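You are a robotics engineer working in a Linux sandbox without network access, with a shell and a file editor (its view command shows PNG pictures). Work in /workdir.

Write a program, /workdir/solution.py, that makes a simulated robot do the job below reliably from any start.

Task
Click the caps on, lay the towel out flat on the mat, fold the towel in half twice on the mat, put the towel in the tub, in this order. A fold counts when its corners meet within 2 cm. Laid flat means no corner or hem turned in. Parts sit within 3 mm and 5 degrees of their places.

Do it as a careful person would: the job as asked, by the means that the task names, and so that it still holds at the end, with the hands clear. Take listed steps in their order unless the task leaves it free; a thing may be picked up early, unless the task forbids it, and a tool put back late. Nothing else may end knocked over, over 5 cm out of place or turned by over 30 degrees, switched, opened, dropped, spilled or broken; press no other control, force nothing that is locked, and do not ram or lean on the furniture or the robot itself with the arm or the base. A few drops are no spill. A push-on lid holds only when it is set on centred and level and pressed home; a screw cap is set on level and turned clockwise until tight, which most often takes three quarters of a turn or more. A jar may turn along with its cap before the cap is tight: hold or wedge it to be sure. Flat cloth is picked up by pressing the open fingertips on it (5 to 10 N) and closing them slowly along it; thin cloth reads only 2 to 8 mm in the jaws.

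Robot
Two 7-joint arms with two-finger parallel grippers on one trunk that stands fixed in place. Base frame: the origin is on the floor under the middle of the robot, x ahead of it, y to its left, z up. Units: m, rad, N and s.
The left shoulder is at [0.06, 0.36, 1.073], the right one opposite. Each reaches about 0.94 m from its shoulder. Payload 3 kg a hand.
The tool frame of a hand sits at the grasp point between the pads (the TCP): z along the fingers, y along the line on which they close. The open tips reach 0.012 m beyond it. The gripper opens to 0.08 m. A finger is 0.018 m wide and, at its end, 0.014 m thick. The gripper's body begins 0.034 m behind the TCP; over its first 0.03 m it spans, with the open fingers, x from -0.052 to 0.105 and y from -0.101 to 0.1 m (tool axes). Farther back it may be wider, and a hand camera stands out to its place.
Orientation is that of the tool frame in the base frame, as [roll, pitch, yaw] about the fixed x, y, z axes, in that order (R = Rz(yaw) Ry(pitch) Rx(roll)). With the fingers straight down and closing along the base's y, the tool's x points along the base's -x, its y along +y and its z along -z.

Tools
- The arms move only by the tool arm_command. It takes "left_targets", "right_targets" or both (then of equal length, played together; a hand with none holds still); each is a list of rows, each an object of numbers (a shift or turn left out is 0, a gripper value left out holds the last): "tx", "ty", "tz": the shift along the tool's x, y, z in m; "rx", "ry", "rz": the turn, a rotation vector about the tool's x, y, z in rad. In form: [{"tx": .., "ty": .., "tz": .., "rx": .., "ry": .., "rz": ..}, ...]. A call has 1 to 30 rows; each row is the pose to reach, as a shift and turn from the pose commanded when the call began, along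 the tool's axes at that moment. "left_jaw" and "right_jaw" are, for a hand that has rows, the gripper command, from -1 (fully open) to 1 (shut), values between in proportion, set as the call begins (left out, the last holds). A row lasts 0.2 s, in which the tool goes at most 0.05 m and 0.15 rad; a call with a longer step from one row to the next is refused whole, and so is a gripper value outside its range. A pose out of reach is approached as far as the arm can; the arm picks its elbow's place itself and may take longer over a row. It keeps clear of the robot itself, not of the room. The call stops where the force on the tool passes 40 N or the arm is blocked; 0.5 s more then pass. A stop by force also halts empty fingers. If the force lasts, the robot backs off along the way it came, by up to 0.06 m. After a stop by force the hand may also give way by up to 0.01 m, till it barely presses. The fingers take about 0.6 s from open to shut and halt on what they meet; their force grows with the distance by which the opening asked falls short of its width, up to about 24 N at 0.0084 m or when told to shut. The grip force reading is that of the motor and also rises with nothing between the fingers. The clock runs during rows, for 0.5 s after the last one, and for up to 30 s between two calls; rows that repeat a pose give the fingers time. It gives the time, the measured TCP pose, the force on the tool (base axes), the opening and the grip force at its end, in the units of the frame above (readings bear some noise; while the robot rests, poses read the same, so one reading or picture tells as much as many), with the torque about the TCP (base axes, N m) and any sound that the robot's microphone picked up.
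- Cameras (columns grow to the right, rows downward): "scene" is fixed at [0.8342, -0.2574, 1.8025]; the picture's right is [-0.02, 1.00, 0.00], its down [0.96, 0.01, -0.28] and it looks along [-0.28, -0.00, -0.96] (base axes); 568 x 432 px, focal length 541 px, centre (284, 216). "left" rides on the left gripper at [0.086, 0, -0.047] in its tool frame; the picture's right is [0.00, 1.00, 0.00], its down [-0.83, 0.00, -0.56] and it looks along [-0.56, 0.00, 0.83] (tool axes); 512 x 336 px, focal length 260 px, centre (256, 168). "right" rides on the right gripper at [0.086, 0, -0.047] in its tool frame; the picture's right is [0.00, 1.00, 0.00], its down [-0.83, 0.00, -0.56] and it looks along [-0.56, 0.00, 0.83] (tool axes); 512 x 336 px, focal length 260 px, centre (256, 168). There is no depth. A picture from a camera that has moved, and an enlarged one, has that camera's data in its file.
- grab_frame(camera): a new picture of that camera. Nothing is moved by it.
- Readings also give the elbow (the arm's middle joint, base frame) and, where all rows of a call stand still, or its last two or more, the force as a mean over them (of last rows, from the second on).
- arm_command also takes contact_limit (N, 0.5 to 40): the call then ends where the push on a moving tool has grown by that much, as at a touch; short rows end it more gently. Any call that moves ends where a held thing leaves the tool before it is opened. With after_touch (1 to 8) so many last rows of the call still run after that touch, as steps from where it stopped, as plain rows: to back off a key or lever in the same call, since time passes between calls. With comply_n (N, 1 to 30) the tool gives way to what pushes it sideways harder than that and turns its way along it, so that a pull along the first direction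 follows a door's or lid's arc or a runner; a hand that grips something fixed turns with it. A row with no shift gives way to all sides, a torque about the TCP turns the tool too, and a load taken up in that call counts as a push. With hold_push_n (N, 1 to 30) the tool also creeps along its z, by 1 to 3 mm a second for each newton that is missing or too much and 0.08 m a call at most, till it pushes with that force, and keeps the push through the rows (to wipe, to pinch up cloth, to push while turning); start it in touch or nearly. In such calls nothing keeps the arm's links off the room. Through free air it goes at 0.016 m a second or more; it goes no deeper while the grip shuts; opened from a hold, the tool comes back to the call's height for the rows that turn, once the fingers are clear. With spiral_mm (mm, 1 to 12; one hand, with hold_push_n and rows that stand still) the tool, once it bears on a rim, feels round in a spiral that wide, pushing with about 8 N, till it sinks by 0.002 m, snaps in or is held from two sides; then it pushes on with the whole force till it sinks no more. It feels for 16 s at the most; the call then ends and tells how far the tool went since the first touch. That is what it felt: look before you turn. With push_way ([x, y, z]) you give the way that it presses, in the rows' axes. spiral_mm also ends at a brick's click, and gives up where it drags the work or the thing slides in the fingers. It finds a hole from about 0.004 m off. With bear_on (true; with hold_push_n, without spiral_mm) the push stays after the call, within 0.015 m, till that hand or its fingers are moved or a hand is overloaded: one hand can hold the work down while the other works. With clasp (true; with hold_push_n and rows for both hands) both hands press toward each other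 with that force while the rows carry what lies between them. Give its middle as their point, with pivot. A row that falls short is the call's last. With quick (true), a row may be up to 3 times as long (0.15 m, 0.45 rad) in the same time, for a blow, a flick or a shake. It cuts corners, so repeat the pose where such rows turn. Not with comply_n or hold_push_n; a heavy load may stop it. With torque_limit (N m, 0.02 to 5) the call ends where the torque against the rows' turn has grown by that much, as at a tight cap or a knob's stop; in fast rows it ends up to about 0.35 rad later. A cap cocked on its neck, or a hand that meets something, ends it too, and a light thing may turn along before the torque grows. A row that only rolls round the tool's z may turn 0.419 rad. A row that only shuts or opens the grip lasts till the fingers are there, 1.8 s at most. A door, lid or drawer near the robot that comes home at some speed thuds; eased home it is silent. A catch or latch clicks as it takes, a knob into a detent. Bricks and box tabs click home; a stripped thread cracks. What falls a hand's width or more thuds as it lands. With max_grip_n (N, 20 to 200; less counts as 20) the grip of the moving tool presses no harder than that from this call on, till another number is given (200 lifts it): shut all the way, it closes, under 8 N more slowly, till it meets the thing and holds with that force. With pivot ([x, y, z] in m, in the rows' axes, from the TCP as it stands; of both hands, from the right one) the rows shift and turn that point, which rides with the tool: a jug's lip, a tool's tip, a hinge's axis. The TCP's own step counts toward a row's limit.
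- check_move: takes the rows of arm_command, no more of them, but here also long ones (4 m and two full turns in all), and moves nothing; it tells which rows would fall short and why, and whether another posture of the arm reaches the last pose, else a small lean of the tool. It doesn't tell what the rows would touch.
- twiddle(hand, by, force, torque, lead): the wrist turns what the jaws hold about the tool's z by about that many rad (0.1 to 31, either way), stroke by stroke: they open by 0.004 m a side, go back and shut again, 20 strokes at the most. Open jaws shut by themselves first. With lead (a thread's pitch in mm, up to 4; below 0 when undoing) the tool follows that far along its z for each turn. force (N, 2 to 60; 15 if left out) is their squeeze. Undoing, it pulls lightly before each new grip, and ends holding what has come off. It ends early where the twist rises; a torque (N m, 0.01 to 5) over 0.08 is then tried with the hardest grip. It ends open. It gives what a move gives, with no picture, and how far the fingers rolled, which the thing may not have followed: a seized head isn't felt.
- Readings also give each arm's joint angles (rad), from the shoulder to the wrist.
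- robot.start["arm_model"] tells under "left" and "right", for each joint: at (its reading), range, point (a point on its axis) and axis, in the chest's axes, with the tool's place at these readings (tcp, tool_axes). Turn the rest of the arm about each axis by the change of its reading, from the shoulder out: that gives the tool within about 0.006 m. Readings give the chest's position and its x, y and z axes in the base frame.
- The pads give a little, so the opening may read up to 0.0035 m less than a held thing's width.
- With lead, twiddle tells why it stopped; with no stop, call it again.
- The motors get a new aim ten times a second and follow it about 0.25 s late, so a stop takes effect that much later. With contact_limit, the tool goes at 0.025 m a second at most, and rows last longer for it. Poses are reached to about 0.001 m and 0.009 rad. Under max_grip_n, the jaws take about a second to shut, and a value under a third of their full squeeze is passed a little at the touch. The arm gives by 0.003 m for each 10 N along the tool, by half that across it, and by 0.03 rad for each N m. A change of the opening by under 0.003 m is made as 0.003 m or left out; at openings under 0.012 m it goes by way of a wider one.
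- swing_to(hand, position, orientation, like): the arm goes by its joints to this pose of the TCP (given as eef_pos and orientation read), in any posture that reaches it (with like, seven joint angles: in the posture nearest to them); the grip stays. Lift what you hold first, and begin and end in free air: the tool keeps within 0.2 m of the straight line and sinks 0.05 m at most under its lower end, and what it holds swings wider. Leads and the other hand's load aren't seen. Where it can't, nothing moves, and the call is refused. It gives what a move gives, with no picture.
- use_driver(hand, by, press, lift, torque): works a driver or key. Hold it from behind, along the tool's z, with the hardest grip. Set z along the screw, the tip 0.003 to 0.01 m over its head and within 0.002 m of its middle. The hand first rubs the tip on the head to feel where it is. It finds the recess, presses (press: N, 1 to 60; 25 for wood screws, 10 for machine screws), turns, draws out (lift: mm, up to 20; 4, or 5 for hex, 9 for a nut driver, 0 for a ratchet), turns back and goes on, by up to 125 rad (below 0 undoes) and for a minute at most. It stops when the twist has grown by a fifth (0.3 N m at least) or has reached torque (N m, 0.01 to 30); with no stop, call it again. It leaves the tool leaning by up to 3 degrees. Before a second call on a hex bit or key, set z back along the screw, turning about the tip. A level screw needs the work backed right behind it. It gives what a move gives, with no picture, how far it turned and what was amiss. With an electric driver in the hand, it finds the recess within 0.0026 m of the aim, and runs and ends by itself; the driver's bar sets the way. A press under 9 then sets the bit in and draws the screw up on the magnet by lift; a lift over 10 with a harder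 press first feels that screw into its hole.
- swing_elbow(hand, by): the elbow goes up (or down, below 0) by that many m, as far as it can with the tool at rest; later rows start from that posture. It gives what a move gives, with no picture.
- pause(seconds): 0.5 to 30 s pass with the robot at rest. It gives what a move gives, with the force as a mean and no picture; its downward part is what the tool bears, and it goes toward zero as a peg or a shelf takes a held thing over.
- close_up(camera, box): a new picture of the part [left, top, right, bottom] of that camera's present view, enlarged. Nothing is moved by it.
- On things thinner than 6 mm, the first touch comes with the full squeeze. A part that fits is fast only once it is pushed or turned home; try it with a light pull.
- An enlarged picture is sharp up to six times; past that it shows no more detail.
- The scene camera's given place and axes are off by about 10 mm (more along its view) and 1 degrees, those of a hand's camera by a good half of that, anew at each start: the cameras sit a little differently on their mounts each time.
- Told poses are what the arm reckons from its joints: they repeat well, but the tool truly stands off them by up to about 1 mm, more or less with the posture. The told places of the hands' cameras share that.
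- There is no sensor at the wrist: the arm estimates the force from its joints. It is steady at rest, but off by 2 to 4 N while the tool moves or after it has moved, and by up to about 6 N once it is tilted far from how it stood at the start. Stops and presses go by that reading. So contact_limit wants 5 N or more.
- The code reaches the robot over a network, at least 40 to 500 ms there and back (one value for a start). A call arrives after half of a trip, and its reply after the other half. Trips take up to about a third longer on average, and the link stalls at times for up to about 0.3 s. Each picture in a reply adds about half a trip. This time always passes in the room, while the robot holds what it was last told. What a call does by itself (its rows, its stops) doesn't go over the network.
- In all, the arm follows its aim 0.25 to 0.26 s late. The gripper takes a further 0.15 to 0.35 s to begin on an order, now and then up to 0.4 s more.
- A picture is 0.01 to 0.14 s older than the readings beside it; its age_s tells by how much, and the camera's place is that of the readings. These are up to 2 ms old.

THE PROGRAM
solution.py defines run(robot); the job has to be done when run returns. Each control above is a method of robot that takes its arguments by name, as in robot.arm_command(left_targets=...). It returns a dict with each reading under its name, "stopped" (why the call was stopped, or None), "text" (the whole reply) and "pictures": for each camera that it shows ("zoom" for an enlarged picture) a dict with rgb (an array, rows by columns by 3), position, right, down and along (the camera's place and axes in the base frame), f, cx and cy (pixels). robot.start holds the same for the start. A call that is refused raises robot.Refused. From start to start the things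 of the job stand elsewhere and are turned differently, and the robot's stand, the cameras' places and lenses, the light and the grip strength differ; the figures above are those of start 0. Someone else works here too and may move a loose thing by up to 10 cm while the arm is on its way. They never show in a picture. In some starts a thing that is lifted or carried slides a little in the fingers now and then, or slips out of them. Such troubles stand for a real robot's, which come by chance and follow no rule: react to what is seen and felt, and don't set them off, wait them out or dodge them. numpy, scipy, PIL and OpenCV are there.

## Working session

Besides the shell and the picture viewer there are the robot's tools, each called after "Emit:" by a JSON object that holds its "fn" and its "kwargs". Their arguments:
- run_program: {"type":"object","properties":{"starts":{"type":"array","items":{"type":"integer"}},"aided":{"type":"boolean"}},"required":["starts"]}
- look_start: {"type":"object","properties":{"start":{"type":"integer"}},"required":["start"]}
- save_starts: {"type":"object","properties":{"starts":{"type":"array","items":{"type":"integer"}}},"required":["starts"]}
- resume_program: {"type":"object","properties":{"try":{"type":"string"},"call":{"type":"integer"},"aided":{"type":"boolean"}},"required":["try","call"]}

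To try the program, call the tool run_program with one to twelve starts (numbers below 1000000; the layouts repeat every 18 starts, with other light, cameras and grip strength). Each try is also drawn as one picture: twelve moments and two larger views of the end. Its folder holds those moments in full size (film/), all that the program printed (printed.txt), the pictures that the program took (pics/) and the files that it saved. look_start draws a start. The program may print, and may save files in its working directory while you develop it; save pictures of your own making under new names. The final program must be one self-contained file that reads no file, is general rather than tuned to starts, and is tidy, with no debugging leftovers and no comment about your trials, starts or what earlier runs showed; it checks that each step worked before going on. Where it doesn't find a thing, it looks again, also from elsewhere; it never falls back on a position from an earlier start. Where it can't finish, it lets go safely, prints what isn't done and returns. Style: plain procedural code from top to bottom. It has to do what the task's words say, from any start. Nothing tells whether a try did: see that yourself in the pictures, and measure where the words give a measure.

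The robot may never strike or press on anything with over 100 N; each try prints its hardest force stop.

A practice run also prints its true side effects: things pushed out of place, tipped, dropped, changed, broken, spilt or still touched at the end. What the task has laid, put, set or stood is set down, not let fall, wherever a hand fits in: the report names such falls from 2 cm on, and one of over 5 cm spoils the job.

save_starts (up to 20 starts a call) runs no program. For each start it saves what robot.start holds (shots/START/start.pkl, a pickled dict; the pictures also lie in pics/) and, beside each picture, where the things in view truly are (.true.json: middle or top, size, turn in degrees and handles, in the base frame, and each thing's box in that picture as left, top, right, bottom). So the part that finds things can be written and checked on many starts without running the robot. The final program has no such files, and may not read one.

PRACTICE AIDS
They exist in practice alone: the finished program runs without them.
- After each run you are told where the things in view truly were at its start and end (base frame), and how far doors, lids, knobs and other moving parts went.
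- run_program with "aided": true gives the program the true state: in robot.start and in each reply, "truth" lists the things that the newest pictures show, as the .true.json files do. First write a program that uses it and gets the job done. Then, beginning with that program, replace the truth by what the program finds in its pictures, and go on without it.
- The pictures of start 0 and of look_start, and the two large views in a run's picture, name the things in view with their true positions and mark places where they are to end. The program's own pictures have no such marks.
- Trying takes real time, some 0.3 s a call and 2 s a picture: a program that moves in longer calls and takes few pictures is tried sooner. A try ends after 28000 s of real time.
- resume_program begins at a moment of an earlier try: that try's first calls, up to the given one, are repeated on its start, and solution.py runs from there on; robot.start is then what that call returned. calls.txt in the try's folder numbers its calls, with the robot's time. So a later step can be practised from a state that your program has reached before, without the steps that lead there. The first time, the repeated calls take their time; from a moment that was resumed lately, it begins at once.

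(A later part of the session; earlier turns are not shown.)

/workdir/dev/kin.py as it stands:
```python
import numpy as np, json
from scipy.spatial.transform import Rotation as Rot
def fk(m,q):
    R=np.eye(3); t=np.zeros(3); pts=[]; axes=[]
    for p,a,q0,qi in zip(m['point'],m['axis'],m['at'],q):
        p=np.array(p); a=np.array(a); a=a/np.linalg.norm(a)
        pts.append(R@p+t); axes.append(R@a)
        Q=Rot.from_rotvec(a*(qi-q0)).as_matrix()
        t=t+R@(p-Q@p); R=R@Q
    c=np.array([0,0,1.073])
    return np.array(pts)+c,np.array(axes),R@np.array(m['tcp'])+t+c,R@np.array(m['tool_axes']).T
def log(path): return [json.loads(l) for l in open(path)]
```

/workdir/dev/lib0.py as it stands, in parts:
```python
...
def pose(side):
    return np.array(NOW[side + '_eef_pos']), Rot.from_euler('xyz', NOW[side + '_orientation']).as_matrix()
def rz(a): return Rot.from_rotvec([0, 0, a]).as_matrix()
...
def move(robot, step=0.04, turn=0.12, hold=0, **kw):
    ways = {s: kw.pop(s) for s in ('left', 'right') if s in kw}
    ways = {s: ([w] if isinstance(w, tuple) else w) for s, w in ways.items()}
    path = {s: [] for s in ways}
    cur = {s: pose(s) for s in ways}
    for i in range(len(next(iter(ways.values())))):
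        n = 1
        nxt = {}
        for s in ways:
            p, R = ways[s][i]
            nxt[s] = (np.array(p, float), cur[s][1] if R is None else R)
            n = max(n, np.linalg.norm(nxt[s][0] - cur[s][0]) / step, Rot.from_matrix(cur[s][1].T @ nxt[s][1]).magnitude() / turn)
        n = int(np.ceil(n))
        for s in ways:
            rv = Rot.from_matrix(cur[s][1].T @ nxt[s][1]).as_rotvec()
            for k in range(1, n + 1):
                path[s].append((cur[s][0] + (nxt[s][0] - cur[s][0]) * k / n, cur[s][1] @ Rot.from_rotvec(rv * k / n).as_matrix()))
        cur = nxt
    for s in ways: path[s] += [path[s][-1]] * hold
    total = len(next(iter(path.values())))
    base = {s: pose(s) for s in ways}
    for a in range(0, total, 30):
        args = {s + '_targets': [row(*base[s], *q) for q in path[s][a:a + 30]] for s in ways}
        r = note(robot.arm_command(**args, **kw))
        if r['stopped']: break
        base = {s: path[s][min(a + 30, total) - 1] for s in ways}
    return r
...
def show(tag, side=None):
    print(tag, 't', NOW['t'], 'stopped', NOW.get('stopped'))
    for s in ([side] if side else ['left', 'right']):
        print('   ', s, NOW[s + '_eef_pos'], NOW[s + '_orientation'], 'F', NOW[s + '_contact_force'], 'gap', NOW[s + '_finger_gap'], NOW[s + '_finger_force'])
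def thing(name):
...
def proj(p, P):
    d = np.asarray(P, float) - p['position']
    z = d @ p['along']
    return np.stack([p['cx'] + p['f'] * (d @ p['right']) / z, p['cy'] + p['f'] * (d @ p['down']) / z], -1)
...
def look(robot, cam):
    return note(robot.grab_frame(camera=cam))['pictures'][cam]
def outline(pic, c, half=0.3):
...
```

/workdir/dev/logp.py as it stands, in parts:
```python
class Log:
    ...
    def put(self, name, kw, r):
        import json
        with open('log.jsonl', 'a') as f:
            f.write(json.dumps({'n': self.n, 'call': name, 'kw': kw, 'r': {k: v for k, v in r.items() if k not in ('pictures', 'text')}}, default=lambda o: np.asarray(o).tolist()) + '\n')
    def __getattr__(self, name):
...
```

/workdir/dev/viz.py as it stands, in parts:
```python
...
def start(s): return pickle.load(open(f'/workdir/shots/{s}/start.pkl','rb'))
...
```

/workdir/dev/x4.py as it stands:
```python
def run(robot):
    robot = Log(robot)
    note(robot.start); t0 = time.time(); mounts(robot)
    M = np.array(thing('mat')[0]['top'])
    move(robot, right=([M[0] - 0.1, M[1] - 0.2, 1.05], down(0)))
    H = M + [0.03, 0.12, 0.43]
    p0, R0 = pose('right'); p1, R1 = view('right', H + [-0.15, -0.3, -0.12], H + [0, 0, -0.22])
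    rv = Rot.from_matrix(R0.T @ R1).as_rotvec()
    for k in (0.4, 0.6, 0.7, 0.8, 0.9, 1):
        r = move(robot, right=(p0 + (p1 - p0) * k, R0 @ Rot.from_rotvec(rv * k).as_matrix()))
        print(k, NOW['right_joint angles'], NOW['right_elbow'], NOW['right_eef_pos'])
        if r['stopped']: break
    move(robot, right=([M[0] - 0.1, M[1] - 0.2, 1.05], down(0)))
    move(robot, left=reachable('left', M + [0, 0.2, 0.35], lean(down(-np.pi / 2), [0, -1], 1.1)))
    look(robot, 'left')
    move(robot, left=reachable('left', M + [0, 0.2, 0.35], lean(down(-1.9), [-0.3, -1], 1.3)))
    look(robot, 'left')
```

View /workdir/pics/m.png

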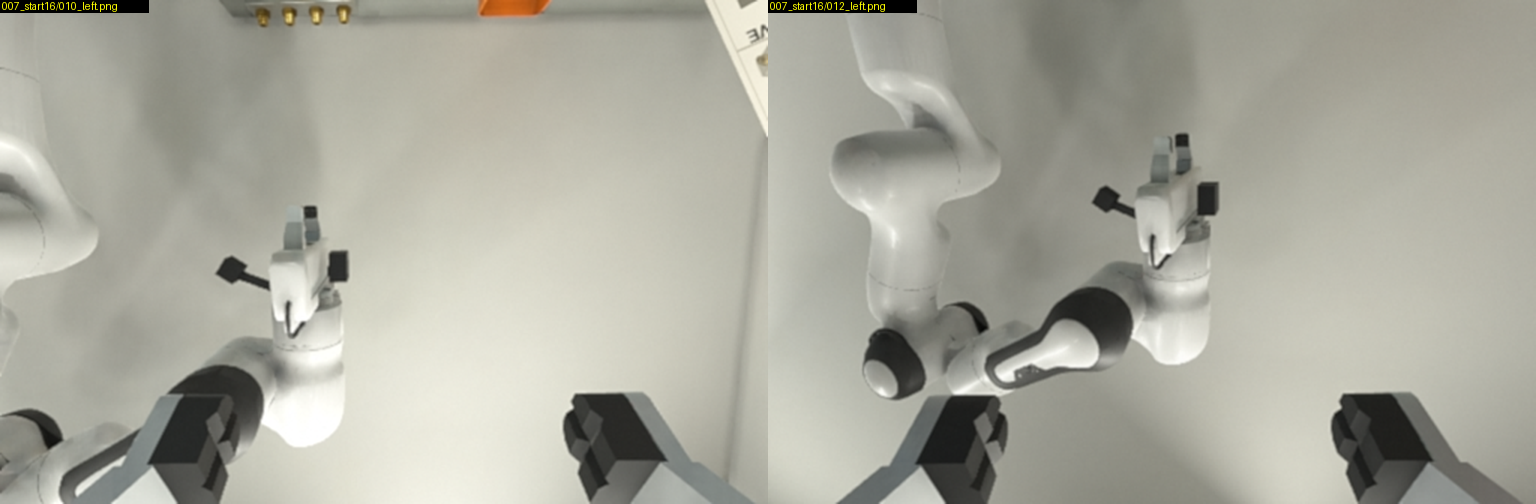

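```bash
cd /workdir; mkdir -p src; cat > src/a_base.py <<'E'
"""Click the port caps on, lay the towel flat on the mat, fold it twice and put it in the tub.

A hand's pose is [x, y, z, yaw, lean_x, lean_y]: the TCP, the turn about the vertical (0: closing
along y, camera on the robot's side) and how far the fingers lean toward +x and +y (rad).
"""
import itertools
from types import SimpleNamespace

import cv2
import numpy as np
from scipy.optimize import least_squares
from scipy.spatial.transform import Rotation

TABLE = 0.74
MAT_TOP = 0.741
MAT_SIDE = 0.36
TIP = 0.012                     # the fingertips reach this far beyond the TCP
SIDES = ("left", "right")
OTHER = {"left": "right", "right": "left"}
SHOULDER = {"left": np.array([0.06, 0.36, 1.073]), "right": np.array([0.06, -0.36, 1.073])}
FINGERS_DOWN = np.diag([-1.0, 1.0, -1.0])

# The bench around the mat's middle, as boxes (x from, x to, y from, y to, top).
BENCH = np.array([
    [-2.0, 2.0, -1.0, -0.395, 3.0],         # wall
    [-0.35, 1.0, 0.555, 1.5, 0.88],         # side counter
    [-0.15, 0.6, 0.585, 1.5, 0.96],         # things on the counter
    [0.05, 0.6, 0.61, 1.5, 1.22],           # press
    [0.33, 0.7, -0.21, 0.21, 1.01],         # leaflet
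    [0.22, 0.27, -0.165, -0.115, 0.815],    # filter bell
    [0.22, 0.29, -0.09, 0.06, 0.78],        # filter base
    [0.245, 0.265, -0.025, -0.005, 0.867],  # its stem
    [0.22, 0.25, 0.085, 0.115, 0.79],       # new screen
    [0.235, 0.265, 0.145, 0.175, 0.79],     # burnt screen
    [0.26, 0.30, 0.20, 0.24, 0.751],        # screen retainer
    [0.135, 0.225, -0.33, -0.21, 0.77],     # scrap tray
])

W = SimpleNamespace()           # the robot, its last readings and what has been found so far


class Unfinished(Exception):
    """A step could not be done."""


# ---------------------------------------------------------------- geometry

def unit(v):
    v = np.asarray(v, float)
    return v / max(np.linalg.norm(v), 1e-9)


def heading(v):
    return float(np.arctan2(v[1], v[0]))


def toward(angle):
    return np.array([np.cos(angle), np.sin(angle)])


def left_of(v):
    return np.array([-v[1], v[0]])


def wrap(angle, period=2 * np.pi):
    return (angle + period / 2) % period - period / 2


def pose_at(xy, z, yaw=0.0, lean=(0.0, 0.0)):
    return np.array([xy[0], xy[1], z, yaw, lean[0], lean[1]], float)


def raised(pose, by):
    return pose + [0, 0, by, 0, 0, 0]


def axes_of(pose):
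    c, s = np.cos(pose[3]), np.sin(pose[3])
    turn = np.array([[c, -s, 0], [s, c, 0], [0, 0, 1]])
    return cv2.Rodrigues(np.array([pose[5], -pose[4], 0.0]))[0] @ turn @ FINGERS_DOWN


# ---------------------------------------------------------------- room for the arms

def hand_balls(gap):
    """Balls (x, y, z, radius) in tool axes that cover the hand."""
    balls = [(x, y, z, 0.008) for x in (-0.018, 0.018) for y in np.linspace(-0.093, 0.093, 11)
             for z in (-0.042, -0.09)]
    balls += [(-0.044, y, z, 0.008) for y in (-0.01, 0.01) for z in (-0.046, -0.07)]
    balls += [(0.09, 0, -0.054, 0.02), (0.055, 0, -0.068, 0.012), (0, 0, -0.13, 0.048)]
    balls += [(0, way * (gap / 2 + out), z, 0.009) for way in (-1, 1)
              for out, z in ((0.006, 0.002), (0.008, -0.012), (0.016, -0.027))]
    return np.array(balls)


def arm_balls(side, pose, gap):
    """Balls that cover the arm, elbow up, and how far the pose is from the arm's limits."""
    axes = axes_of(pose)
    along = axes[:, 2]
    flange = pose[:3] - 0.207 * along
    shoulder = SHOULDER[side]
    forearm = unit(unit(flange - shoulder) - [0, 0, 0.4])
    for _ in range(4):
        back = -unit(forearm - (forearm @ along) * along)
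        wrist = flange + 0.088 * back
        span = np.linalg.norm(wrist - shoulder)
        out = (wrist - shoulder) / span
        up = unit(np.array([0, 0, 1.0]) - out[2] * out)
        cosine = np.clip((0.327 ** 2 + span ** 2 - 0.393 ** 2) / (2 * 0.327 * span), -1, 1)
        elbow = shoulder + 0.327 * (cosine * out + np.sqrt(1 - cosine ** 2) * up)
        lower = unit(wrist - elbow)
        forearm = 0.978 * lower - 0.21 * unit(up - (up @ lower) * lower)
    inward = -1 if side == "left" else 1
    across = np.cross(along, back)
    last_joint = -inward * np.arctan2(np.cross(axes[:, 0], back) @ along, axes[:, 0] @ back)
    guess = inward * (heading(pose[:2] - shoulder[:2]) - pose[3])
    last_joint = guess + wrap(last_joint - guess)
    bend = np.arccos(np.clip(forearm @ along, -1, 1))
    slack = min(0.712 - span, span - 0.26, 0.1 * (1.95 - last_joint), 0.1 * (last_joint + 3.5),
                0.1 * (bend - 0.15))
    hinge = np.cross(up, out)
    hand = hand_balls(gap)
    links = [(*flange, 0.05), (*(flange - 0.05 * along), 0.048), (*wrist, 0.06),
             (*(wrist - 0.075 * inward * across), 0.055),
             (*(wrist - 0.12 * forearm - 0.07 * inward * across), 0.04),
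             (*(wrist - 0.24 * forearm), 0.065),
             (*(elbow + 0.065 * hinge), 0.065), (*(elbow - 0.065 * hinge), 0.065)]
    return np.vstack([np.c_[pose[:3] + hand[:, :3] @ axes.T, hand[:, 3]], links]), slack


def box_gap(balls, boxes):
    """Least distance between balls and boxes that stand up from the floor."""
    p = balls[:, None, :]
    d = np.stack([np.maximum(boxes[:, 0] - p[..., 0], p[..., 0] - boxes[:, 1]),
                  np.maximum(boxes[:, 2] - p[..., 1], p[..., 1] - boxes[:, 3]),
                  p[..., 2] - boxes[:, 4]], -1)
    outside = np.linalg.norm(np.maximum(d, 0), axis=-1) + np.minimum(d.max(-1), 0)
    return float((outside - p[..., 3]).min())


def room(side, pose, gap=0.0, ignore=()):
    """The smallest margin (m) that the arm has at a pose, to the room and to its own limits."""
    balls, slack = arm_balls(side, pose, gap)
    margin = min(slack + 0.01, box_gap(balls - [*W.mat, 0, 0], BENCH))
    for name, (middle, yaw, boxes) in W.things.items():
        if name not in ignore:
            local = (balls[:, :2] - middle) @ np.array([toward(yaw), left_of(toward(yaw))]).T
            margin = min(margin, box_gap(np.c_[local, balls[:, 2:]], boxes))
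    return margin


def room_between(left, right):
    """The least distance between the two arms."""
    a, b = arm_balls("left", left, 0.05)[0], arm_balls("right", right, 0.05)[0]
    apart = np.linalg.norm(a[:, None, :3] - b[None, :, :3], axis=-1)
    return float((apart - a[:, None, 3] - b[None, :, 3]).min())


def within_reach(side, pose):
    """The pose, leaned away from the shoulder as far as is needed to reach it."""
    out = unit(pose[:2] - SHOULDER[side][:2])
    for angle in np.arange(0, 1.2, 0.05):
        leaned = pose + [0, 0, 0, 0, *(angle * out)]
        flange = leaned[:3] - 0.207 * axes_of(leaned)[:, 2]
        if np.linalg.norm(flange - SHOULDER[side]) < 0.68 or arm_balls(side, leaned, 0)[1] > 0.005:
            break
    return leaned


# ---------------------------------------------------------------- motion

def call(control, **arguments):
    reply = getattr(W.robot, control)(**arguments)
    W.now.update(reply)
    return reply


def measured(side):
    axes = Rotation.from_euler("xyz", W.now[side + "_orientation"]).as_matrix()
    return np.array(W.now[side + "_eef_pos"]), axes


def pose_of(side):
    position, axes = measured(side)
    lean = unit(axes[:2, 2]) * np.arccos(np.clip(-axes[2, 2], -1, 1))
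    upright = axes_of(pose_at((0, 0), 0, 0, lean)) @ FINGERS_DOWN
    yaw = heading(-(upright.T @ axes)[:, 0])
    inward = -1 if side == "left" else 1
    guess = heading(position - SHOULDER[side]) - inward * W.now[side + "_joint angles"][6]
    return np.array([*position, guess + wrap(yaw - guess), *lean])


def opening(side):
    return W.now[side + "_finger_gap"]


def jaw_value(gap):
    return float(np.clip(1 - gap / 0.04, -1, 1))


def row_to(origin, pose):
    position, axes = origin
    shift = axes.T @ (pose[:3] - position)
    turn = Rotation.from_matrix(axes.T @ axes_of(pose)).as_rotvec()
    return dict(zip(("tx", "ty", "tz", "rx", "ry", "rz"), map(float, (*shift, *turn))))


def move(ways, step=0.045, gaps=None, rest=0, **options):
    """Take hands through their poses together ({side: poses}); returns why it stopped, if it did."""
    ways = {side: np.vstack([pose_of(side), poses]) for side, poses in ways.items()}
    legs = np.diff(np.stack(list(ways.values())), axis=1)
    cost = np.maximum(np.linalg.norm(legs[..., :3], axis=-1) / step,
                      np.linalg.norm(legs[..., 3:], axis=-1) / 0.13).max(0) + 1e-6
    knots = np.r_[0, np.cumsum(cost)]
    times = np.linspace(0, knots[-1], int(np.ceil(knots[-1])) + 1)[1:]
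    times = np.r_[times, [knots[-1]] * rest]
    paths = {side: np.stack([np.interp(times, knots, column) for column in way.T], 1)
             for side, way in ways.items()}
    origins = {side: measured(side) for side in ways}
    options.update({side + "_jaw": jaw_value(gap) for side, gap in (gaps or {}).items()})
    for first in range(0, len(times), 30):
        part = {side: path[first:first + 30] for side, path in paths.items()}
        rows = {side + "_targets": [row_to(origins[side], pose) for pose in part[side]] for side in ways}
        stopped = call("arm_command", **rows, **options)["stopped"]
        if stopped:
            return stopped
        origins = {side: (part[side][-1, :3], axes_of(part[side][-1])) for side in ways}
    return None


def stand(sides, rows=1, gap=None, **options):
    """Keep hands where they are for some rows, with a new opening if one is given."""
    for side in sides:
        options[side + "_targets"] = [{"tz": 0.0}] * rows
        if gap is not None:
            options[side + "_jaw"] = jaw_value(gap)
    return call("arm_command", **options)


def travel(goals, gaps=None, height=0.90):
    """Take empty hands to their goals ({side: pose}) by a way that is clear of the room."""
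    for tuck in (0.0, 0.05, 0.1):
        ways = {}
        for side, goal in goals.items():
            here = pose_of(side)
            near = np.linalg.norm(goal[:2] - here[:2]) < 0.08 and abs(goal[3] - here[3]) < 0.3
            level = max(here[2], goal[2]) if near else max(height, min(here[2], goal[2]))
            ends = [here.copy(), goal.copy()]
            for end in ends:
                end[2] = max(end[2], level)
                end[:2] += tuck * unit(W.mat + [-0.08, 0.1 if side == "left" else -0.05] - end[:2])
            ways[side] = np.array([here, *(within_reach(side, end) for end in ends), goal])
        if all(room(side, a + (b - a) * t) > 0.004 for side, way in ways.items()
               for a, b in zip(way[:-1], way[1:]) for t in (0.15, 0.3, 0.45, 0.6, 0.75, 0.9)):
            break
    return move({side: way[1:] for side, way in ways.items()}, gaps=gaps)


def parking(side):
    """A pose from which the arm hides nothing on the mat and leaves the other arm its room."""
    if side == "left":
        return pose_at((0.42, max(W.mat[1] + 0.42, 0.2)), 1.05)
    return pose_at((0.44, min(W.mat[1] - 0.22, -0.37)), 1.02)


def park(*sides):
    away = {side: parking(side) for side in sides
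            if np.linalg.norm(pose_of(side)[:3] - parking(side)[:3]) > 0.01}
    if away:
        travel(away)


# ---------------------------------------------------------------- cameras

def corrected(picture, error):
    """The picture's camera, with the error of its mount (turn, shift) taken into account."""
    axes = np.stack([picture["right"], picture["down"], picture["along"]], 1)
    return SimpleNamespace(rgb=picture["rgb"], told=picture, f=picture["f"],
                           centre=np.array([picture["cx"], picture["cy"]]) - 0.5,
                           eye=picture["position"] + axes @ error[3:],
                           axes=axes @ cv2.Rodrigues(np.array(error[:3], float))[0])


def look(camera):
    return corrected(call("grab_frame", camera=camera)["pictures"][camera], W.error[camera])


def project(view, points):
    local = (np.asarray(points, float) - view.eye) @ view.axes
    return view.centre + view.f * local[..., :2] / np.maximum(local[..., 2:], 1e-3)


def on_plane(view, pixels, z):
    flat = (np.asarray(pixels, float) - view.centre) / view.f
    rays = np.concatenate([flat, np.ones_like(flat[..., :1])], -1) @ view.axes.T
    return view.eye[:2] + rays[..., :2] * (z - view.eye[2]) / np.minimum(rays[..., 2:], -1e-3)


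def from_above(view, image, corner, size, z, cell):
    """An image of the view laid onto the plane at z: rows run along x, columns along y."""
    x, y = np.meshgrid(*(corner[i] + np.arange(0, size[i], cell) for i in (0, 1)), indexing="ij")
    pixels = project(view, np.stack([x, y, np.full_like(x, z)], -1)).astype(np.float32)
    return cv2.remap(image, pixels[..., 0], pixels[..., 1], cv2.INTER_LINEAR)


def channels(view):
    smooth = cv2.GaussianBlur(view.rgb.astype(np.float32), (0, 0), 0.7)
    return smooth[..., 0], smooth[..., 1], smooth[..., 2]


def contours_of(mask, least=0):
    found = cv2.findContours(mask.astype(np.uint8), cv2.RETR_EXTERNAL, cv2.CHAIN_APPROX_NONE)[0]
    return sorted((c[:, 0] for c in found if cv2.contourArea(c) > least), key=cv2.contourArea, reverse=True)


def looking(side, target, yaw, distance, slant):
    """The pose from which the hand's camera sees a point, looking `slant` off the vertical."""
    pose = pose_at(target, 0, yaw, (slant - 0.597) * toward(yaw))
    sight = np.r_[np.sin(slant) * toward(yaw), -np.cos(slant)]
    pose[:3] = np.r_[target[:2], TABLE] - distance * sight - axes_of(pose) @ [0.086, 0, -0.047]
    return pose


# ---------------------------------------------------------------- the mat, and the cameras' true places

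def greenness(view):
    r, g, b = channels(view)
    return np.where(g > 0.93 * b, (g - r) / (g + r + 10), 0).astype(np.float32)


def rough_mat(views):
    """The middle of the square that holds the most green, or None."""
    corner, cell = np.array([0.1, -1.0]), 0.004
    green = np.max([from_above(view, greenness(view), corner, (1.0, 1.6), MAT_TOP, cell) > 0.16
                    for view in views], 0)
    cover = cv2.blur(green.astype(np.float32), (int(MAT_SIDE / cell),) * 2, borderType=cv2.BORDER_CONSTANT)
    if cover.max() < 0.4:
        return None
    return corner + cell * np.argwhere(cover > cover.max() - 0.01).mean(0)


def mat_edge(view):
    """Pixels on the outline of the mat."""
    green = cv2.resize(greenness(view), None, fx=2, fy=2)
    level = 0.5 * (np.median(green[green > 0.16]) + np.median(green[abs(green) < 0.1]))
    outline = contours_of(green > level)[0][::6] / 2 - 0.25
    inside = (outline > 2).all(1) & (outline < np.array(view.rgb.shape[1::-1]) - 3).all(1)
    return outline[inside]


def fit_cameras(views):
    """Fit the mat's place and the hand cameras' mounts to the mat's outline in all views."""
    edges = [(SIDES.index(side), view.told, mat_edge(view)) for side, view in views]

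    def misfit(x):
        parts = [x[2:3] / 0.002, x[3:] / np.tile([0.02] * 3 + [0.01] * 3, 2) * 0.3]
        for index, told, pixels in edges:
            view = corrected(told, x[3 + 6 * index:9 + 6 * index])
            points = on_plane(view, pixels, MAT_TOP)
            local = (points - x[:2]) @ np.array([toward(x[2]), left_of(toward(x[2]))]).T
            distance = np.hypot(np.linalg.norm(points - view.eye[:2], axis=1), view.eye[2] - MAT_TOP)
            parts.append((abs(local).max(1) - MAT_SIDE / 2) * view.f / distance)
        return np.concatenate(parts)

    x = np.r_[W.mat, 0, W.error["left"], W.error["right"]]
    for scale in (10, 3, 1, 0.5):
        x = least_squares(misfit, x, loss="cauchy", f_scale=scale, x_scale=0.01, max_nfev=25).x
    W.mat, W.error["left"], W.error["right"] = x[:2], x[3:9], x[9:]
    return np.mean(abs(misfit(x)) < 1)


def find_mat():
    views = [corrected(W.robot.start["pictures"][name], W.error[name]) for name in W.error]
    W.mat = rough_mat(views)
    if W.mat is None:
        move({side: pose_at((0.42, SHOULDER[side][1] * 0.9), 1.12) for side in SIDES})
        W.mat = rough_mat([look(name) for name in W.error])
    if W.mat is None:
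        raise Unfinished("the mat was not found")
    sights = {"left": [((-0.05, 0.06), -1.5, 0.40), ((-0.08, 0.08), -0.8, 0.36), ((-0.13, 0.14), 0.3, 0.2)],
              "right": [((-0.05, -0.03), 0.0, 0.42), ((-0.10, 0.02), 1.2, 0.30), ((-0.12, -0.13), -1.2, 0.2)]}
    views = []
    for side in SIDES:
        for index, (offset, yaw, distance) in enumerate(sights[side]):
            goals = {side: within_reach(side, looking(side, W.mat + offset, yaw, distance, 0.5))}
            if index == 0:
                goals[OTHER[side]] = parking(OTHER[side])
            travel(goals)
            views.append((side, look(side)))
    if fit_cameras(views) < 0.5:
        raise Unfinished("the mat's outline does not fit the pictures")


def begin(robot):
    W.robot, W.now, W.things = robot, dict(robot.start), {}
    W.error = {name: np.zeros(6) for name in ("scene", *SIDES)}
E
cat > dev/dev.py <<'E'

# ---------------------------------------------------------------- development only
import time, json, pickle, os
np.set_printoptions(precision=4, suppress=True, linewidth=200)
class Log:
    def __init__(self, robot):
        self.r = robot; self.start = robot.start; self.Refused = robot.Refused; self.n = 0
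        self.put('start', {}, robot.start)
    def put(self, name, kw, r):
        with open('log.jsonl', 'a') as f:
            f.write(json.dumps({'n': self.n, 'call': name, 'kw': kw, 'r': {k: v for k, v in r.items() if k not in ('pictures', 'text')}}, default=lambda o: np.asarray(o).tolist()) + '\n')
        odd = [f'{k}: {v}' for k, v in r.items() if 'reach' in k or 'short' in k]
        if name != 'check_move' and ((r.get('stopped') and 'contact_limit' not in kw) or odd): say('ODD', r.get('stopped'), odd)
    def __getattr__(self, name):
        def f(**kw):
            r = getattr(self.r, name)(**kw); self.n += 1; self.put(name, kw, r); return r
        return f
def say(*a):
    with open('notes.txt', 'a') as f:
        print('[%d %.0fs]' % (getattr(getattr(W, 'robot', None), 'n', 0), getattr(W, 'now', {}).get('t', 0)), *a, file=f)
def thing(name):
    return [t for t in W.now.get('truth', []) if t['name'] == name]
def show(tag, side):
    say(tag, side, pose_of(side), 'F', W.now[side + '_contact_force'], 'gap', opening(side), W.now[side + '_finger_force'], 'stopped', W.now.get('stopped'))
def own(tag=''):
    t = thing('towel')
    say(tag, (np.round(np.array(t[0]['own_corners']) - [*W.mat, TABLE], 3).tolist(), t[0]['lies_open']) if t else None)
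def which():
    L = {0: 0.663, 1: 0.4811, 2: 0.4093, 3: 0.4069, 4: 0.5888, 5: 0.5664, 6: 0.5196, 7: 0.4851, 8: 0.4822, 9: 0.4817, 10: 0.5131, 11: 0.4842, 12: 0.6504, 13: 0.6041, 14: 0.4091, 15: 0.5896, 16: 0.6065, 17: 0.6792}
    return min(L, key=lambda s: abs(L[s] - W.robot.start['left_eef_pos'][0]))
def keep():
    pickle.dump({k: v for k, v in vars(W).items() if k not in ('robot', 'now')}, open('state.pkl', 'wb'))
E
cat > dev/t_kin.py <<'E'
import sys; sys.path.insert(0,'/workdir/dev')
from kin import *
exec(open('/workdir/src/a_base.py').read())
np.set_printoptions(precision=3,suppress=True,linewidth=200)
L=log('/workdir/runs/006_start16/log.jsonl'); m=L[0]['r']['arm_model']
W.mat=np.array([0.54,-0.155]); W.things={}
for e in L[::3]:
    W.now=e['r']
    for s in SIDES:
        if s+'_joint angles' not in W.now: continue
        q=W.now[s+'_joint angles']; pts,ax,p,R=fk(m[s],q)
        P=pose_of(s); b,sl=arm_balls(s,P,0)
        print(s[0],e['n'],P[3:],'dR %.3f'%abs(axes_of(P)-measured(s)[1]).max(),'dW',b[-6,:3]-pts[5],'dE',(b[-1,:3]+b[-2,:3])/2-pts[3],'bulge',b[-5,:3]-b[-6,:3],'q6,7',q[5],q[6],'slack %.3f room %.3f'%(sl,room(s,P)))
for s in SIDES: print([round(arm_balls(s,pose_at((0.55,SHOULDER[s][1]),0.9,y),0)[1],2) for y in np.arange(-4,4.1,0.5)])
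E
python3 dev/t_kin.py
```

```text
l 0 [ 0.002 -0.     0.001] dR 0.000 dW [-0.001 -0.002 -0.   ] dE [-0.003 -0.006  0.001] bulge [0.038 0.065 0.   ] q6,7 1.03 0.553 slack 0.088 room 0.098
r 0 [ 0.002  0.002 -0.002] dR 0.000 dW [ 0.    -0.001  0.   ] dE [-0.    -0.002  0.   ] bulge [-0.    -0.075  0.   ] q6,7 0.929 -0.01 slack 0.059 room 0.059
l 3 [-0.004  0.002 -0.001] dR 0.000 dW [-0.    -0.001 -0.   ] dE [0.    0.001 0.   ] bulge [ 0.013  0.074 -0.   ] q6,7 0.869 0.173 slack 0.072 room 0.071
r 3 [-0.009  0.002  0.002] dR 0.000 dW [-0. -0.  0.] dE [-0. -0.  0.] bulge [ 0.001 -0.075 -0.   ] q6,7 0.52 0.016 slack 0.037 room 0.047
l 6 [-0.004  0.002 -0.001] dR 0.000 dW [-0.    -0.001 -0.   ] dE [0.    0.001 0.   ] bulge [ 0.013  0.074 -0.   ] q6,7 0.869 0.175 slack 0.072 room 0.071
r 6 [ 1.571 -0.006  0.   ] dR 0.000 dW [ 0. -0.  0.] dE [ 0. -0.  0.] bulge [ 0.001 -0.075 -0.   ] q6,7 0.529 -1.559 slack 0.038 room 0.048
l 9 [-0.004  0.002 -0.001] dR 0.000 dW [-0.  0. -0.] dE [0.    0.001 0.   ] bulge [ 0.013  0.074 -0.   ] q6,7 0.869 0.175 slack 0.072 room 0.071
r 9 [-1.564 -0.002 -0.001] dR 0.000 dW [-0.    -0.001  0.   ] dE [-0.001 -0.002  0.   ] bulge [-0.023 -0.071  0.   ] q6,7 0.541 1.248 slack 0.039 room -0.047
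l 12 [-0.004  0.002 -0.001] dR 0.000 dW [-0.     0.002 -0.001] dE [0.001 0.005 0.   ] bulge [ 0.012  0.074 -0.   ] q6,7 0.525 0.14 slack 0.037 room 0.032
r 12 [-0.004  0.006  0.005] dR 0.000 dW [-0.     0.002  0.   ] dE [-0.     0.007  0.   ] bulge [ 0.    -0.075 -0.   ] q6,7 0.813 0.031 slack 0.066 room 0.060
l 15 [ 0.005 -0.004 -0.001] dR 0.000 dW [-0.001 -0.001  0.001] dE [-0.001 -0.001  0.001] bulge [ 0.039  0.064 -0.   ] q6,7 0.726 0.56 slack 0.057 room 0.067
r 15 [ 1.576 -0.003  0.803] dR 0.000 dW [0.003 0.004 0.003] dE [0.001 0.036 0.002] bulge [-0.046 -0.041 -0.042] q6,7 0.967 -2.176 slack 0.090 room 0.059
l 21 [ 1.104 -0.139 -0.012] dR 0.000 dW [ 0.003  0.004 -0.   ] dE [0.012 0.019 0.001] bulge [ 0.04   0.063 -0.006] q6,7 1.356 1.614 slack 0.028 room 0.038
r 21 [-0.234 -0.355 -0.117] dR 0.000 dW [ 0. -0.  0.] dE [0. 0. 0.] bulge [ 0.016 -0.073  0.003] q6,7 1.065 0.449 slack 0.091 room 0.074
l 24 [-0.69   0.147  0.461] dR 0.000 dW [-0.002 -0.001 -0.001] dE [-0.008 -0.012  0.001] bulge [0.055 0.042 0.03 ] q6,7 1.133 0.202 slack 0.096 room 0.106
r 24 [-0.069 -0.318  0.057] dR 0.000 dW [-0.    -0.003 -0.   ] dE [ 0.    -0.008  0.001] bulge [ 0.009 -0.074 -0.007] q6,7 1.63 0.185 slack 0.088 room 0.087
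l 27 [ 1.194  0.029 -0.006] dR 0.000 dW [ 0.005  0.007 -0.   ] dE [0.016 0.023 0.002] bulge [0.043 0.061 0.001] q6,7 0.764 1.71 slack 0.014 room 0.024
r 27 [-0.162  0.402 -0.051] dR 0.000 dW [ 0.001 -0.002  0.001] dE [ 0.001 -0.001  0.   ] bulge [ 0.03  -0.067  0.017] q6,7 0.536 0.607 slack 0.039 room 0.042
l 30 [ 1.12   0.35  -0.241] dR 0.000 dW [-0.003 -0.008  0.001] dE [-0.005 -0.012  0.   ] bulge [ 0.022  0.071 -0.01 ] q6,7 0.227 1.506 slack 0.008 room 0.018
r 30 [-0.885 -0.015  0.146] dR 0.000 dW [ 0.    -0.001 -0.   ] dE [ 0.001 -0.006  0.   ] bulge [-0.002 -0.074 -0.011] q6,7 0.719 0.852 slack -0.022 room -0.012
[np.float64(-0.05), np.float64(0.0), np.float64(0.04), np.float64(0.04), np.float64(0.04), np.float64(0.04), np.float64(0.04), np.float64(0.04), np.float64(0.04), np.float64(0.04), np.float64(0.04), np.float64(0.04), np.float64(-0.01), np.float64(-0.06), np.float64(-0.11), np.float64(-0.16), np.float64(-0.2)]
[np.float64(-0.2), np.float64(-0.16), np.float64(-0.11), np.float64(-0.06), np.float64(-0.01), np.float64(0.04), np.float64(0.04), np.float64(0.04), np.float64(0.04), np.float64(0.04), np.float64(0.04), np.float64(0.04), np.float64(0.04), np.float64(0.04), np.float64(0.04), np.float64(0.0), np.float64(-0.05)]
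```

```bash
cd /workdir; python3 - <<'E'
s=open('src/a_base.py').read()
s=s.replace("across = np.cross(along, back)\n","across = inward * np.cross(along, back)\n").replace("(*(wrist - 0.075 * inward * across), 0.055)","(*(wrist + 0.075 * across), 0.055)").replace("- 0.07 * inward * across)","+ 0.07 * across)")
s+='''

def enlarged(side, view, points, margin):
    """A close-up of the part of a hand camera's view that holds the points."""
    pixels = project(view, points)
    size = np.array(view.rgb.shape[1::-1])
    low = np.clip(pixels.min(0) - margin, 0, size - 40)
    high = np.clip(pixels.max(0) + margin, low + 40, size)
    reply = call("close_up", camera=side, box=[int(v) for v in (*low, *high)])
    return corrected(reply["pictures"]["zoom"], W.error[side])
'''
open('src/a_base.py','w').write(s)
s=open('dev/t_kin.py').read()
s=s.replace("exec(open('/workdir/src/a_base.py').read())","exec(open('/workdir/src/a_base.py').read().replace('    hinge = np','    W.dbg=(last_joint,bend)\\n    hinge = np'))").replace("'q6,7',q[5],q[6],","'q6,7',q[5],q[6],np.round(W.dbg[::-1],2),").replace("L[::3]","L[15::5]")
open('dev/t_kin.py','w').write(s)
E
python3 dev/t_kin.py | cut -c 1-6,80-220 | head -8
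cat > dev/x5.py <<'E'
def run(robot):
    begin(Log(robot)); t0 = time.time()
    M = np.array(thing('mat')[0]['top'])
    find_mat()
    say('mat err', W.mat - M[:2], 'L', W.error['left'], 'R', W.error['right'], time.time() - t0)
    keep()
    for off, yaw, d, sl in [((-0.05, -0.25), 0, 0.38, 0.3), ((-0.05, -0.27), -1.4, 0.33, 0.4)]:
        P = looking('right', W.mat + off, yaw, d, sl); say(P, room('right', P))
        travel({'right': P})
        v = look('right')
        enlarged('right', v, [[*(W.mat + o), 0.76] for o in [(-0.2, -0.38), (0.12, -0.38), (-0.2, -0.14), (0.12, -0.14)]], 5)
    print(os.getcwd(), os.path.exists('/workdir/dev/kin.py'), open('notes.txt').read())
E
cat > dev/mk.sh <<'E'
#!/bin/bash
cd /workdir; cat src/[a-y]_*.py dev/dev.py "$@" > solution.py; python3 -m py_compile solution.py; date
E
chmod +x dev/mk.sh; dev/mk.sh dev/x5.py
```

```text
l 15 [1  0.001] bulge [-0.039 -0.064  0.   ] q6,7 0.726 0.56 [0.72 0.55] slack 0.057 room 0.067
r 15 [02] bulge [0.046 0.041 0.042] q6,7 0.967 -2.176 [ 1.05 -2.24] slack 0.090 room 0.059
l 20 [0.   ] bulge [-0.001 -0.071  0.024] q6,7 0.22 0.675 [0.22 0.58] slack 0.007 room 0.017
r 20 [04] bulge [0.055 0.042 0.03 ] q6,7 0.086 -1.323 [ 0.16 -2.02] slack 0.001 room 0.011
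l 25 [0.001] bulge [-0.032 -0.068 -0.005] q6,7 1.117 0.846 [1.11 0.83] slack 0.096 room 0.106
r 25 [9  0.001] bulge [-0.01   0.074  0.005] q6,7 0.904 0.372 [0.91 0.31] slack 0.021 room 0.027
l 30 [2  0.   ] bulge [-0.022 -0.071  0.01 ] q6,7 0.227 1.506 [0.23 1.39] slack 0.008 room 0.018
r 30 [6  0.   ] bulge [0.002 0.074 0.011] q6,7 0.719 0.852 [0.71 0.86] slack -0.022 room -0.012
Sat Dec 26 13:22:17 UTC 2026
```

Emit:
{"fn": "run_program", "kwargs": {"starts": [1,10,13,15], "aided": true}}

```text
start 1: the program ran to its end; ended at 26 s after 18 calls; force stops 0; side effects: none; picture: runs/008_start1/film.png
truly, at the start (base frame, m): glue manifold middle [0.603, -0.413, 0.763], turned -91.0 degrees; yellow port cap middle [0.523, -0.399, 0.749], turned -16.0 degrees; yellow port cap middle [0.415, -0.439, 0.749], turned 48.0 degrees; yellow port cap middle [0.362, -0.449, 0.749], turned -148.0 degrees; yellow port cap middle [0.371, -0.409, 0.749], turned 178.0 degrees; towel middle [0.683, 0.158, 0.756], its own corners [[0.659, 0.152, 0.741], [0.666, 0.093, 0.78], [0.669, 0.089, 0.774], [0.68, 0.276, 0.741]], 28% lying open; mat top [0.54, -0.155, 0.741], turned -90.0 degrees; tub top [0.44, 0.17, 0.744], turned -90.0 degrees; tub middle [0.44, 0.17, 0.765], turned -90.0 degrees; scrap tray middle [0.72, -0.425, 0.755], turned -90.0 degrees; filter bell middle [0.785, -0.295, 0.777], turned -90.0 degrees; black thumb nut middle [0.815, -0.36, 0.749], turned -90.0 degrees; rubber stamp middle [0.49, 0.455, 0.918], turned -90.0 degrees; burnt screen middle [0.79, 0.005, 0.765], turned -90.0 degrees; new screen middle [0.775, -0.055, 0.765], turned -90.0 degrees; test record slip middle [0.375, 0.44, 0.881], its own corners [[0.325, 0.474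, 0.88], [0.325, 0.406, 0.881], [0.425, 0.406, 0.88], [0.425, 0.474, 0.88]], 100% lying open
truly, at the end (base frame, m): glue manifold middle [0.603, -0.413, 0.763], turned -91.0 degrees; yellow port cap middle [0.523, -0.399, 0.749], turned -16.0 degrees; yellow port cap middle [0.415, -0.439, 0.749], turned 48.0 degrees; yellow port cap middle [0.362, -0.449, 0.749], turned -148.0 degrees; yellow port cap middle [0.371, -0.409, 0.749], turned 178.0 degrees; towel middle [0.683, 0.158, 0.756], its own corners [[0.659, 0.152, 0.741], [0.666, 0.093, 0.78], [0.669, 0.089, 0.774], [0.68, 0.276, 0.741]], 28% lying open; mat top [0.54, -0.155, 0.741], turned -90.0 degrees; tub top [0.44, 0.17, 0.744], turned -90.0 degrees; test record slip middle [0.375, 0.44, 0.881], its own corners [[0.325, 0.474, 0.88], [0.325, 0.406, 0.881], [0.425, 0.406, 0.88], [0.425, 0.474, 0.88]], 100% lying open; rubber stamp middle [0.49, 0.455, 0.918], turned -90.0 degrees; tub middle [0.44, 0.17, 0.765], turned -90.0 degrees; scrap tray middle [0.72, -0.425, 0.755], turned -90.0 degrees; filter bell middle [0.785, -0.295, 0.777], turned -90.0 degrees; black thumb nut middle [0.815, -0.36, 0.749], turned -90.0 degrees; glue filter base middle [0.795, -0.17, 0.803], turned -90.0 degrees
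/workdir/runs/008_start1 True [12 19s] mat err [0.0001 0.0001] L [-0.0065  0.0024  0.0009 -0.0008  0.0058 -0.0167] R [ 0.0058 -0.0176  0.0055 -0.0022  0.0001 -0.0029] 24.227980852127075
[12 19s] [ 0.4462 -0.4049  1.0329  0.     -0.297  -0.    ] 0.044000000000000046
[15 22s] [ 0.481  -0.3723  0.981  -1.4    -0.0335  0.1941] 0.059151100143119584

start 10: the program ran to its end; ended at 29 s after 18 calls; force stops 0; side effects: none; picture: runs/008_start10/film.png
truly, at the start (base frame, m): glue manifold middle [0.615, -0.501, 0.764], turned -143.0 degrees; yellow port cap middle [0.693, -0.644, 0.749], turned -116.0 degrees; yellow port cap middle [0.513, -0.521, 0.749], turned -1.0 degrees; yellow port cap middle [0.472, -0.533, 0.749], turned -5.0 degrees; yellow port cap middle [0.595, -0.611, 0.749], turned 43.0 degrees; towel middle [0.743, -0.022, 0.755], its own corners [[0.722, -0.019, 0.741], [0.71, -0.094, 0.744], [0.711, -0.079, 0.749], [0.802, 0.087, 0.741]], 29% lying open; mat top [0.64, -0.305, 0.741], turned -90.0 degrees; tub top [0.54, 0.02, 0.744], turned -90.0 degrees; tub middle [0.54, 0.02, 0.765], turned -90.0 degrees; test record slip middle [0.475, 0.29, 0.881], its own corners [[0.425, 0.324, 0.88], [0.425, 0.256, 0.881], [0.525, 0.256, 0.88], [0.525, 0.324, 0.88]], 100% lying open
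truly, at the end (base frame, m): glue manifold middle [0.615, -0.501, 0.764], turned -143.0 degrees; yellow port cap middle [0.693, -0.644, 0.749], turned -116.0 degrees; yellow port cap middle [0.513, -0.521, 0.749], turned -1.0 degrees; yellow port cap middle [0.472, -0.533, 0.749], turned -5.0 degrees; yellow port cap middle [0.595, -0.611, 0.749], turned 43.0 degrees; towel middle [0.743, -0.022, 0.755], its own corners [[0.722, -0.019, 0.741], [0.71, -0.094, 0.744], [0.711, -0.079, 0.749], [0.802, 0.087, 0.741]], 29% lying open; mat top [0.64, -0.305, 0.741], turned -90.0 degrees; tub top [0.54, 0.02, 0.744], turned -90.0 degrees; test record slip middle [0.475, 0.29, 0.881], its own corners [[0.425, 0.324, 0.88], [0.425, 0.256, 0.881], [0.525, 0.256, 0.88], [0.525, 0.324, 0.88]], 100% lying open; scrap tray middle [0.82, -0.575, 0.755], turned -90.0 degrees; tub middle [0.54, 0.02, 0.765], turned -90.0 degrees; filter bell middle [0.885, -0.445, 0.777], turned -90.0 degrees; black thumb nut middle [0.915, -0.51, 0.749], turned -90.0 degrees; glue filter base middle [0.895, -0.32, 0.803], turned -90.0 degrees
/workdir/runs/008_start10 True [12 21s] mat err [0.0001 0.0002] L [-0.0023  0.0013 -0.0048  0.0023  0.0018  0.003 ] R [ 0.0059 -0.0026  0.0031  0.0041  0.0033 -0.0021] 25.366228580474854
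[12 21s] [ 0.5463 -0.5548  1.0329  0.     -0.297  -0.    ] 0.0440000000000001
[15 24s] [ 0.581  -0.5222  0.981  -1.4    -0.0335  0.1941] 0.08002387145240362

start 13: the program ran to its end; ended at 24 s after 18 calls; force stops 0; side effects: none; picture: runs/008_start13/film.png
truly, at the start (base frame, m): glue manifold middle [0.59, -0.35, 0.764], turned -138.0 degrees; yellow port cap middle [0.32, -0.457, 0.749], turned -133.0 degrees; yellow port cap middle [0.409, -0.379, 0.749], turned -95.0 degrees; yellow port cap middle [0.572, -0.497, 0.749], turned -169.0 degrees; yellow port cap middle [0.487, -0.389, 0.749], turned -4.0 degrees; towel middle [0.668, 0.179, 0.756], its own corners [[0.645, 0.176, 0.741], [0.628, 0.117, 0.767], [0.646, 0.11, 0.758], [0.714, 0.3, 0.741]], 31% lying open; mat top [0.54, -0.155, 0.741], turned -90.0 degrees; tub top [0.44, 0.17, 0.744], turned -90.0 degrees; burnt screen middle [0.79, 0.005, 0.765], turned -90.0 degrees; new screen middle [0.775, -0.055, 0.765], turned -90.0 degrees; scrap tray middle [0.72, -0.425, 0.755], turned -90.0 degrees; tub middle [0.44, 0.17, 0.765], turned -90.0 degrees; screen retainer middle [0.82, 0.065, 0.745], turned -90.0 degrees; glue filter base middle [0.795, -0.17, 0.803], turned -90.0 degrees; filter bell middle [0.785, -0.295, 0.777], turned -90.0 degrees
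truly, at the end (base frame, m): glue manifold middle [0.59, -0.35, 0.764], turned -138.0 degrees; yellow port cap middle [0.32, -0.457, 0.749], turned -133.0 degrees; yellow port cap middle [0.409, -0.379, 0.749], turned -95.0 degrees; yellow port cap middle [0.572, -0.497, 0.749], turned -169.0 degrees; yellow port cap middle [0.487, -0.389, 0.749], turned -4.0 degrees; towel middle [0.668, 0.179, 0.756], its own corners [[0.645, 0.176, 0.741], [0.628, 0.117, 0.767], [0.646, 0.11, 0.758], [0.714, 0.3, 0.741]], 31% lying open; mat top [0.54, -0.155, 0.741], turned -90.0 degrees; tub top [0.44, 0.17, 0.744], turned -90.0 degrees; rubber stamp middle [0.49, 0.455, 0.918], turned -90.0 degrees; test record slip middle [0.375, 0.44, 0.881], its own corners [[0.325, 0.474, 0.88], [0.325, 0.406, 0.881], [0.425, 0.406, 0.88], [0.425, 0.474, 0.88]], 100% lying open; tub middle [0.44, 0.17, 0.765], turned -90.0 degrees; scrap tray middle [0.72, -0.425, 0.755], turned -90.0 degrees; filter bell middle [0.785, -0.295, 0.777], turned -90.0 degrees; glue filter base middle [0.795, -0.17, 0.803], turned -90.0 degrees; press lever middle [0.788, 0.49, 1.164], turned to -0.0 degrees (shut 0.0, open 105.0)
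truly, parts that move: press lever turns from 0 (shut) to 105 (open) degrees: -0 at the start, -0 to -0 on the way, -0 at the end
/workdir/runs/008_start13 True [12 18s] mat err [ 0.0013 -0.001 ] L [-0.0013 -0.0003 -0.0039  0.0016  0.0018  0.0015] R [ 0.0103 -0.013  -0.0043 -0.0011 -0.0029 -0.0046] 23.288668870925903
[12 18s] [ 0.4474 -0.406   1.0329  0.     -0.297  -0.    ] 0.044000000000000046
[15 21s] [ 0.4822 -0.3734  0.981  -1.4    -0.0335  0.1941] 0.06009174845413573

start 15: the program ran to its end; ended at 28 s after 18 calls; force stops 0; side effects: none; picture: runs/008_start15/film.png
truly, at the start (base frame, m): glue manifold middle [0.549, -0.657, 0.763], turned 98.0 degrees; yellow port cap middle [0.64, -0.639, 0.749], turned -30.0 degrees; yellow port cap middle [0.411, -0.626, 0.749], turned -138.0 degrees; yellow port cap middle [0.359, -0.708, 0.749], turned -63.0 degrees; yellow port cap middle [0.471, -0.627, 0.749], turned 5.0 degrees; towel middle [0.711, -0.031, 0.755], its own corners [[0.69, -0.037, 0.741], [0.692, -0.111, 0.743], [0.672, -0.082, 0.761], [0.751, 0.063, 0.741]], 28% lying open; mat top [0.54, -0.355, 0.741], turned -90.0 degrees; tub top [0.44, -0.03, 0.744], turned -90.0 degrees; rubber stamp middle [0.49, 0.255, 0.918], turned -90.0 degrees; tub middle [0.44, -0.03, 0.765], turned -90.0 degrees; test record slip middle [0.375, 0.24, 0.881], its own corners [[0.325, 0.274, 0.88], [0.325, 0.206, 0.881], [0.425, 0.206, 0.88], [0.425, 0.274, 0.88]], 100% lying open; stem guide block middle [0.59, 0.335, 0.895], turned -96.0 degrees; scrap tray middle [0.72, -0.625, 0.755], turned -90.0 degrees; filter bell middle [0.785, -0.495, 0.777], turned -90.0 degrees; burnt screen middle [0.79, -0.195, 0.765], turned -90.0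 degrees; screen retainer middle [0.82, -0.135, 0.745], turned -90.0 degrees
truly, at the end (base frame, m): glue manifold middle [0.549, -0.657, 0.763], turned 98.0 degrees; yellow port cap middle [0.64, -0.639, 0.749], turned -30.0 degrees; yellow port cap middle [0.411, -0.626, 0.749], turned -138.0 degrees; yellow port cap middle [0.359, -0.708, 0.749], turned -63.0 degrees; yellow port cap middle [0.471, -0.627, 0.749], turned 5.0 degrees; towel middle [0.711, -0.031, 0.755], its own corners [[0.69, -0.037, 0.741], [0.692, -0.111, 0.743], [0.672, -0.082, 0.761], [0.751, 0.063, 0.741]], 28% lying open; mat top [0.54, -0.355, 0.741], turned -90.0 degrees; tub top [0.44, -0.03, 0.744], turned -90.0 degrees; rubber stamp middle [0.49, 0.255, 0.918], turned -90.0 degrees; test record slip middle [0.375, 0.24, 0.881], its own corners [[0.325, 0.274, 0.88], [0.325, 0.206, 0.881], [0.425, 0.206, 0.88], [0.425, 0.274, 0.88]], 100% lying open; test record slip middle [0.379, 0.312, 0.881], its own corners [[0.329, 0.346, 0.88], [0.329, 0.278, 0.88], [0.429, 0.278, 0.88], [0.429, 0.346, 0.88]], 100% lying open; stem guide block middle [0.59, 0.335, 0.895], turned -96.0 degrees; scrap tray middle [0.72, -0.625, 0.755], turned -90.0 degrees; filter bell middle [0.785, -0.495, 0.777], turned -90.0 degrees; tub middle [0.44, -0.03, 0.765], turned -90.0 degrees; black thumb nut middle [0.815, -0.56, 0.749], turned -90.0 degrees
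/workdir/runs/008_start15 True [12 20s] mat err [0.0006 0.0005] L [ 0.003   0.0004 -0.0007  0.0045 -0.0008 -0.009 ] R [ 0.0122  0.0072  0.0091  0.0028 -0.0027  0.0061] 26.06307816505432
[12 20s] [ 0.4468 -0.6045  1.0329  0.     -0.297  -0.    ] 0.04399999999999999
[15 24s] [ 0.4816 -0.5719  0.981  -1.4    -0.0335  0.1941] 0.08002387145240351
```

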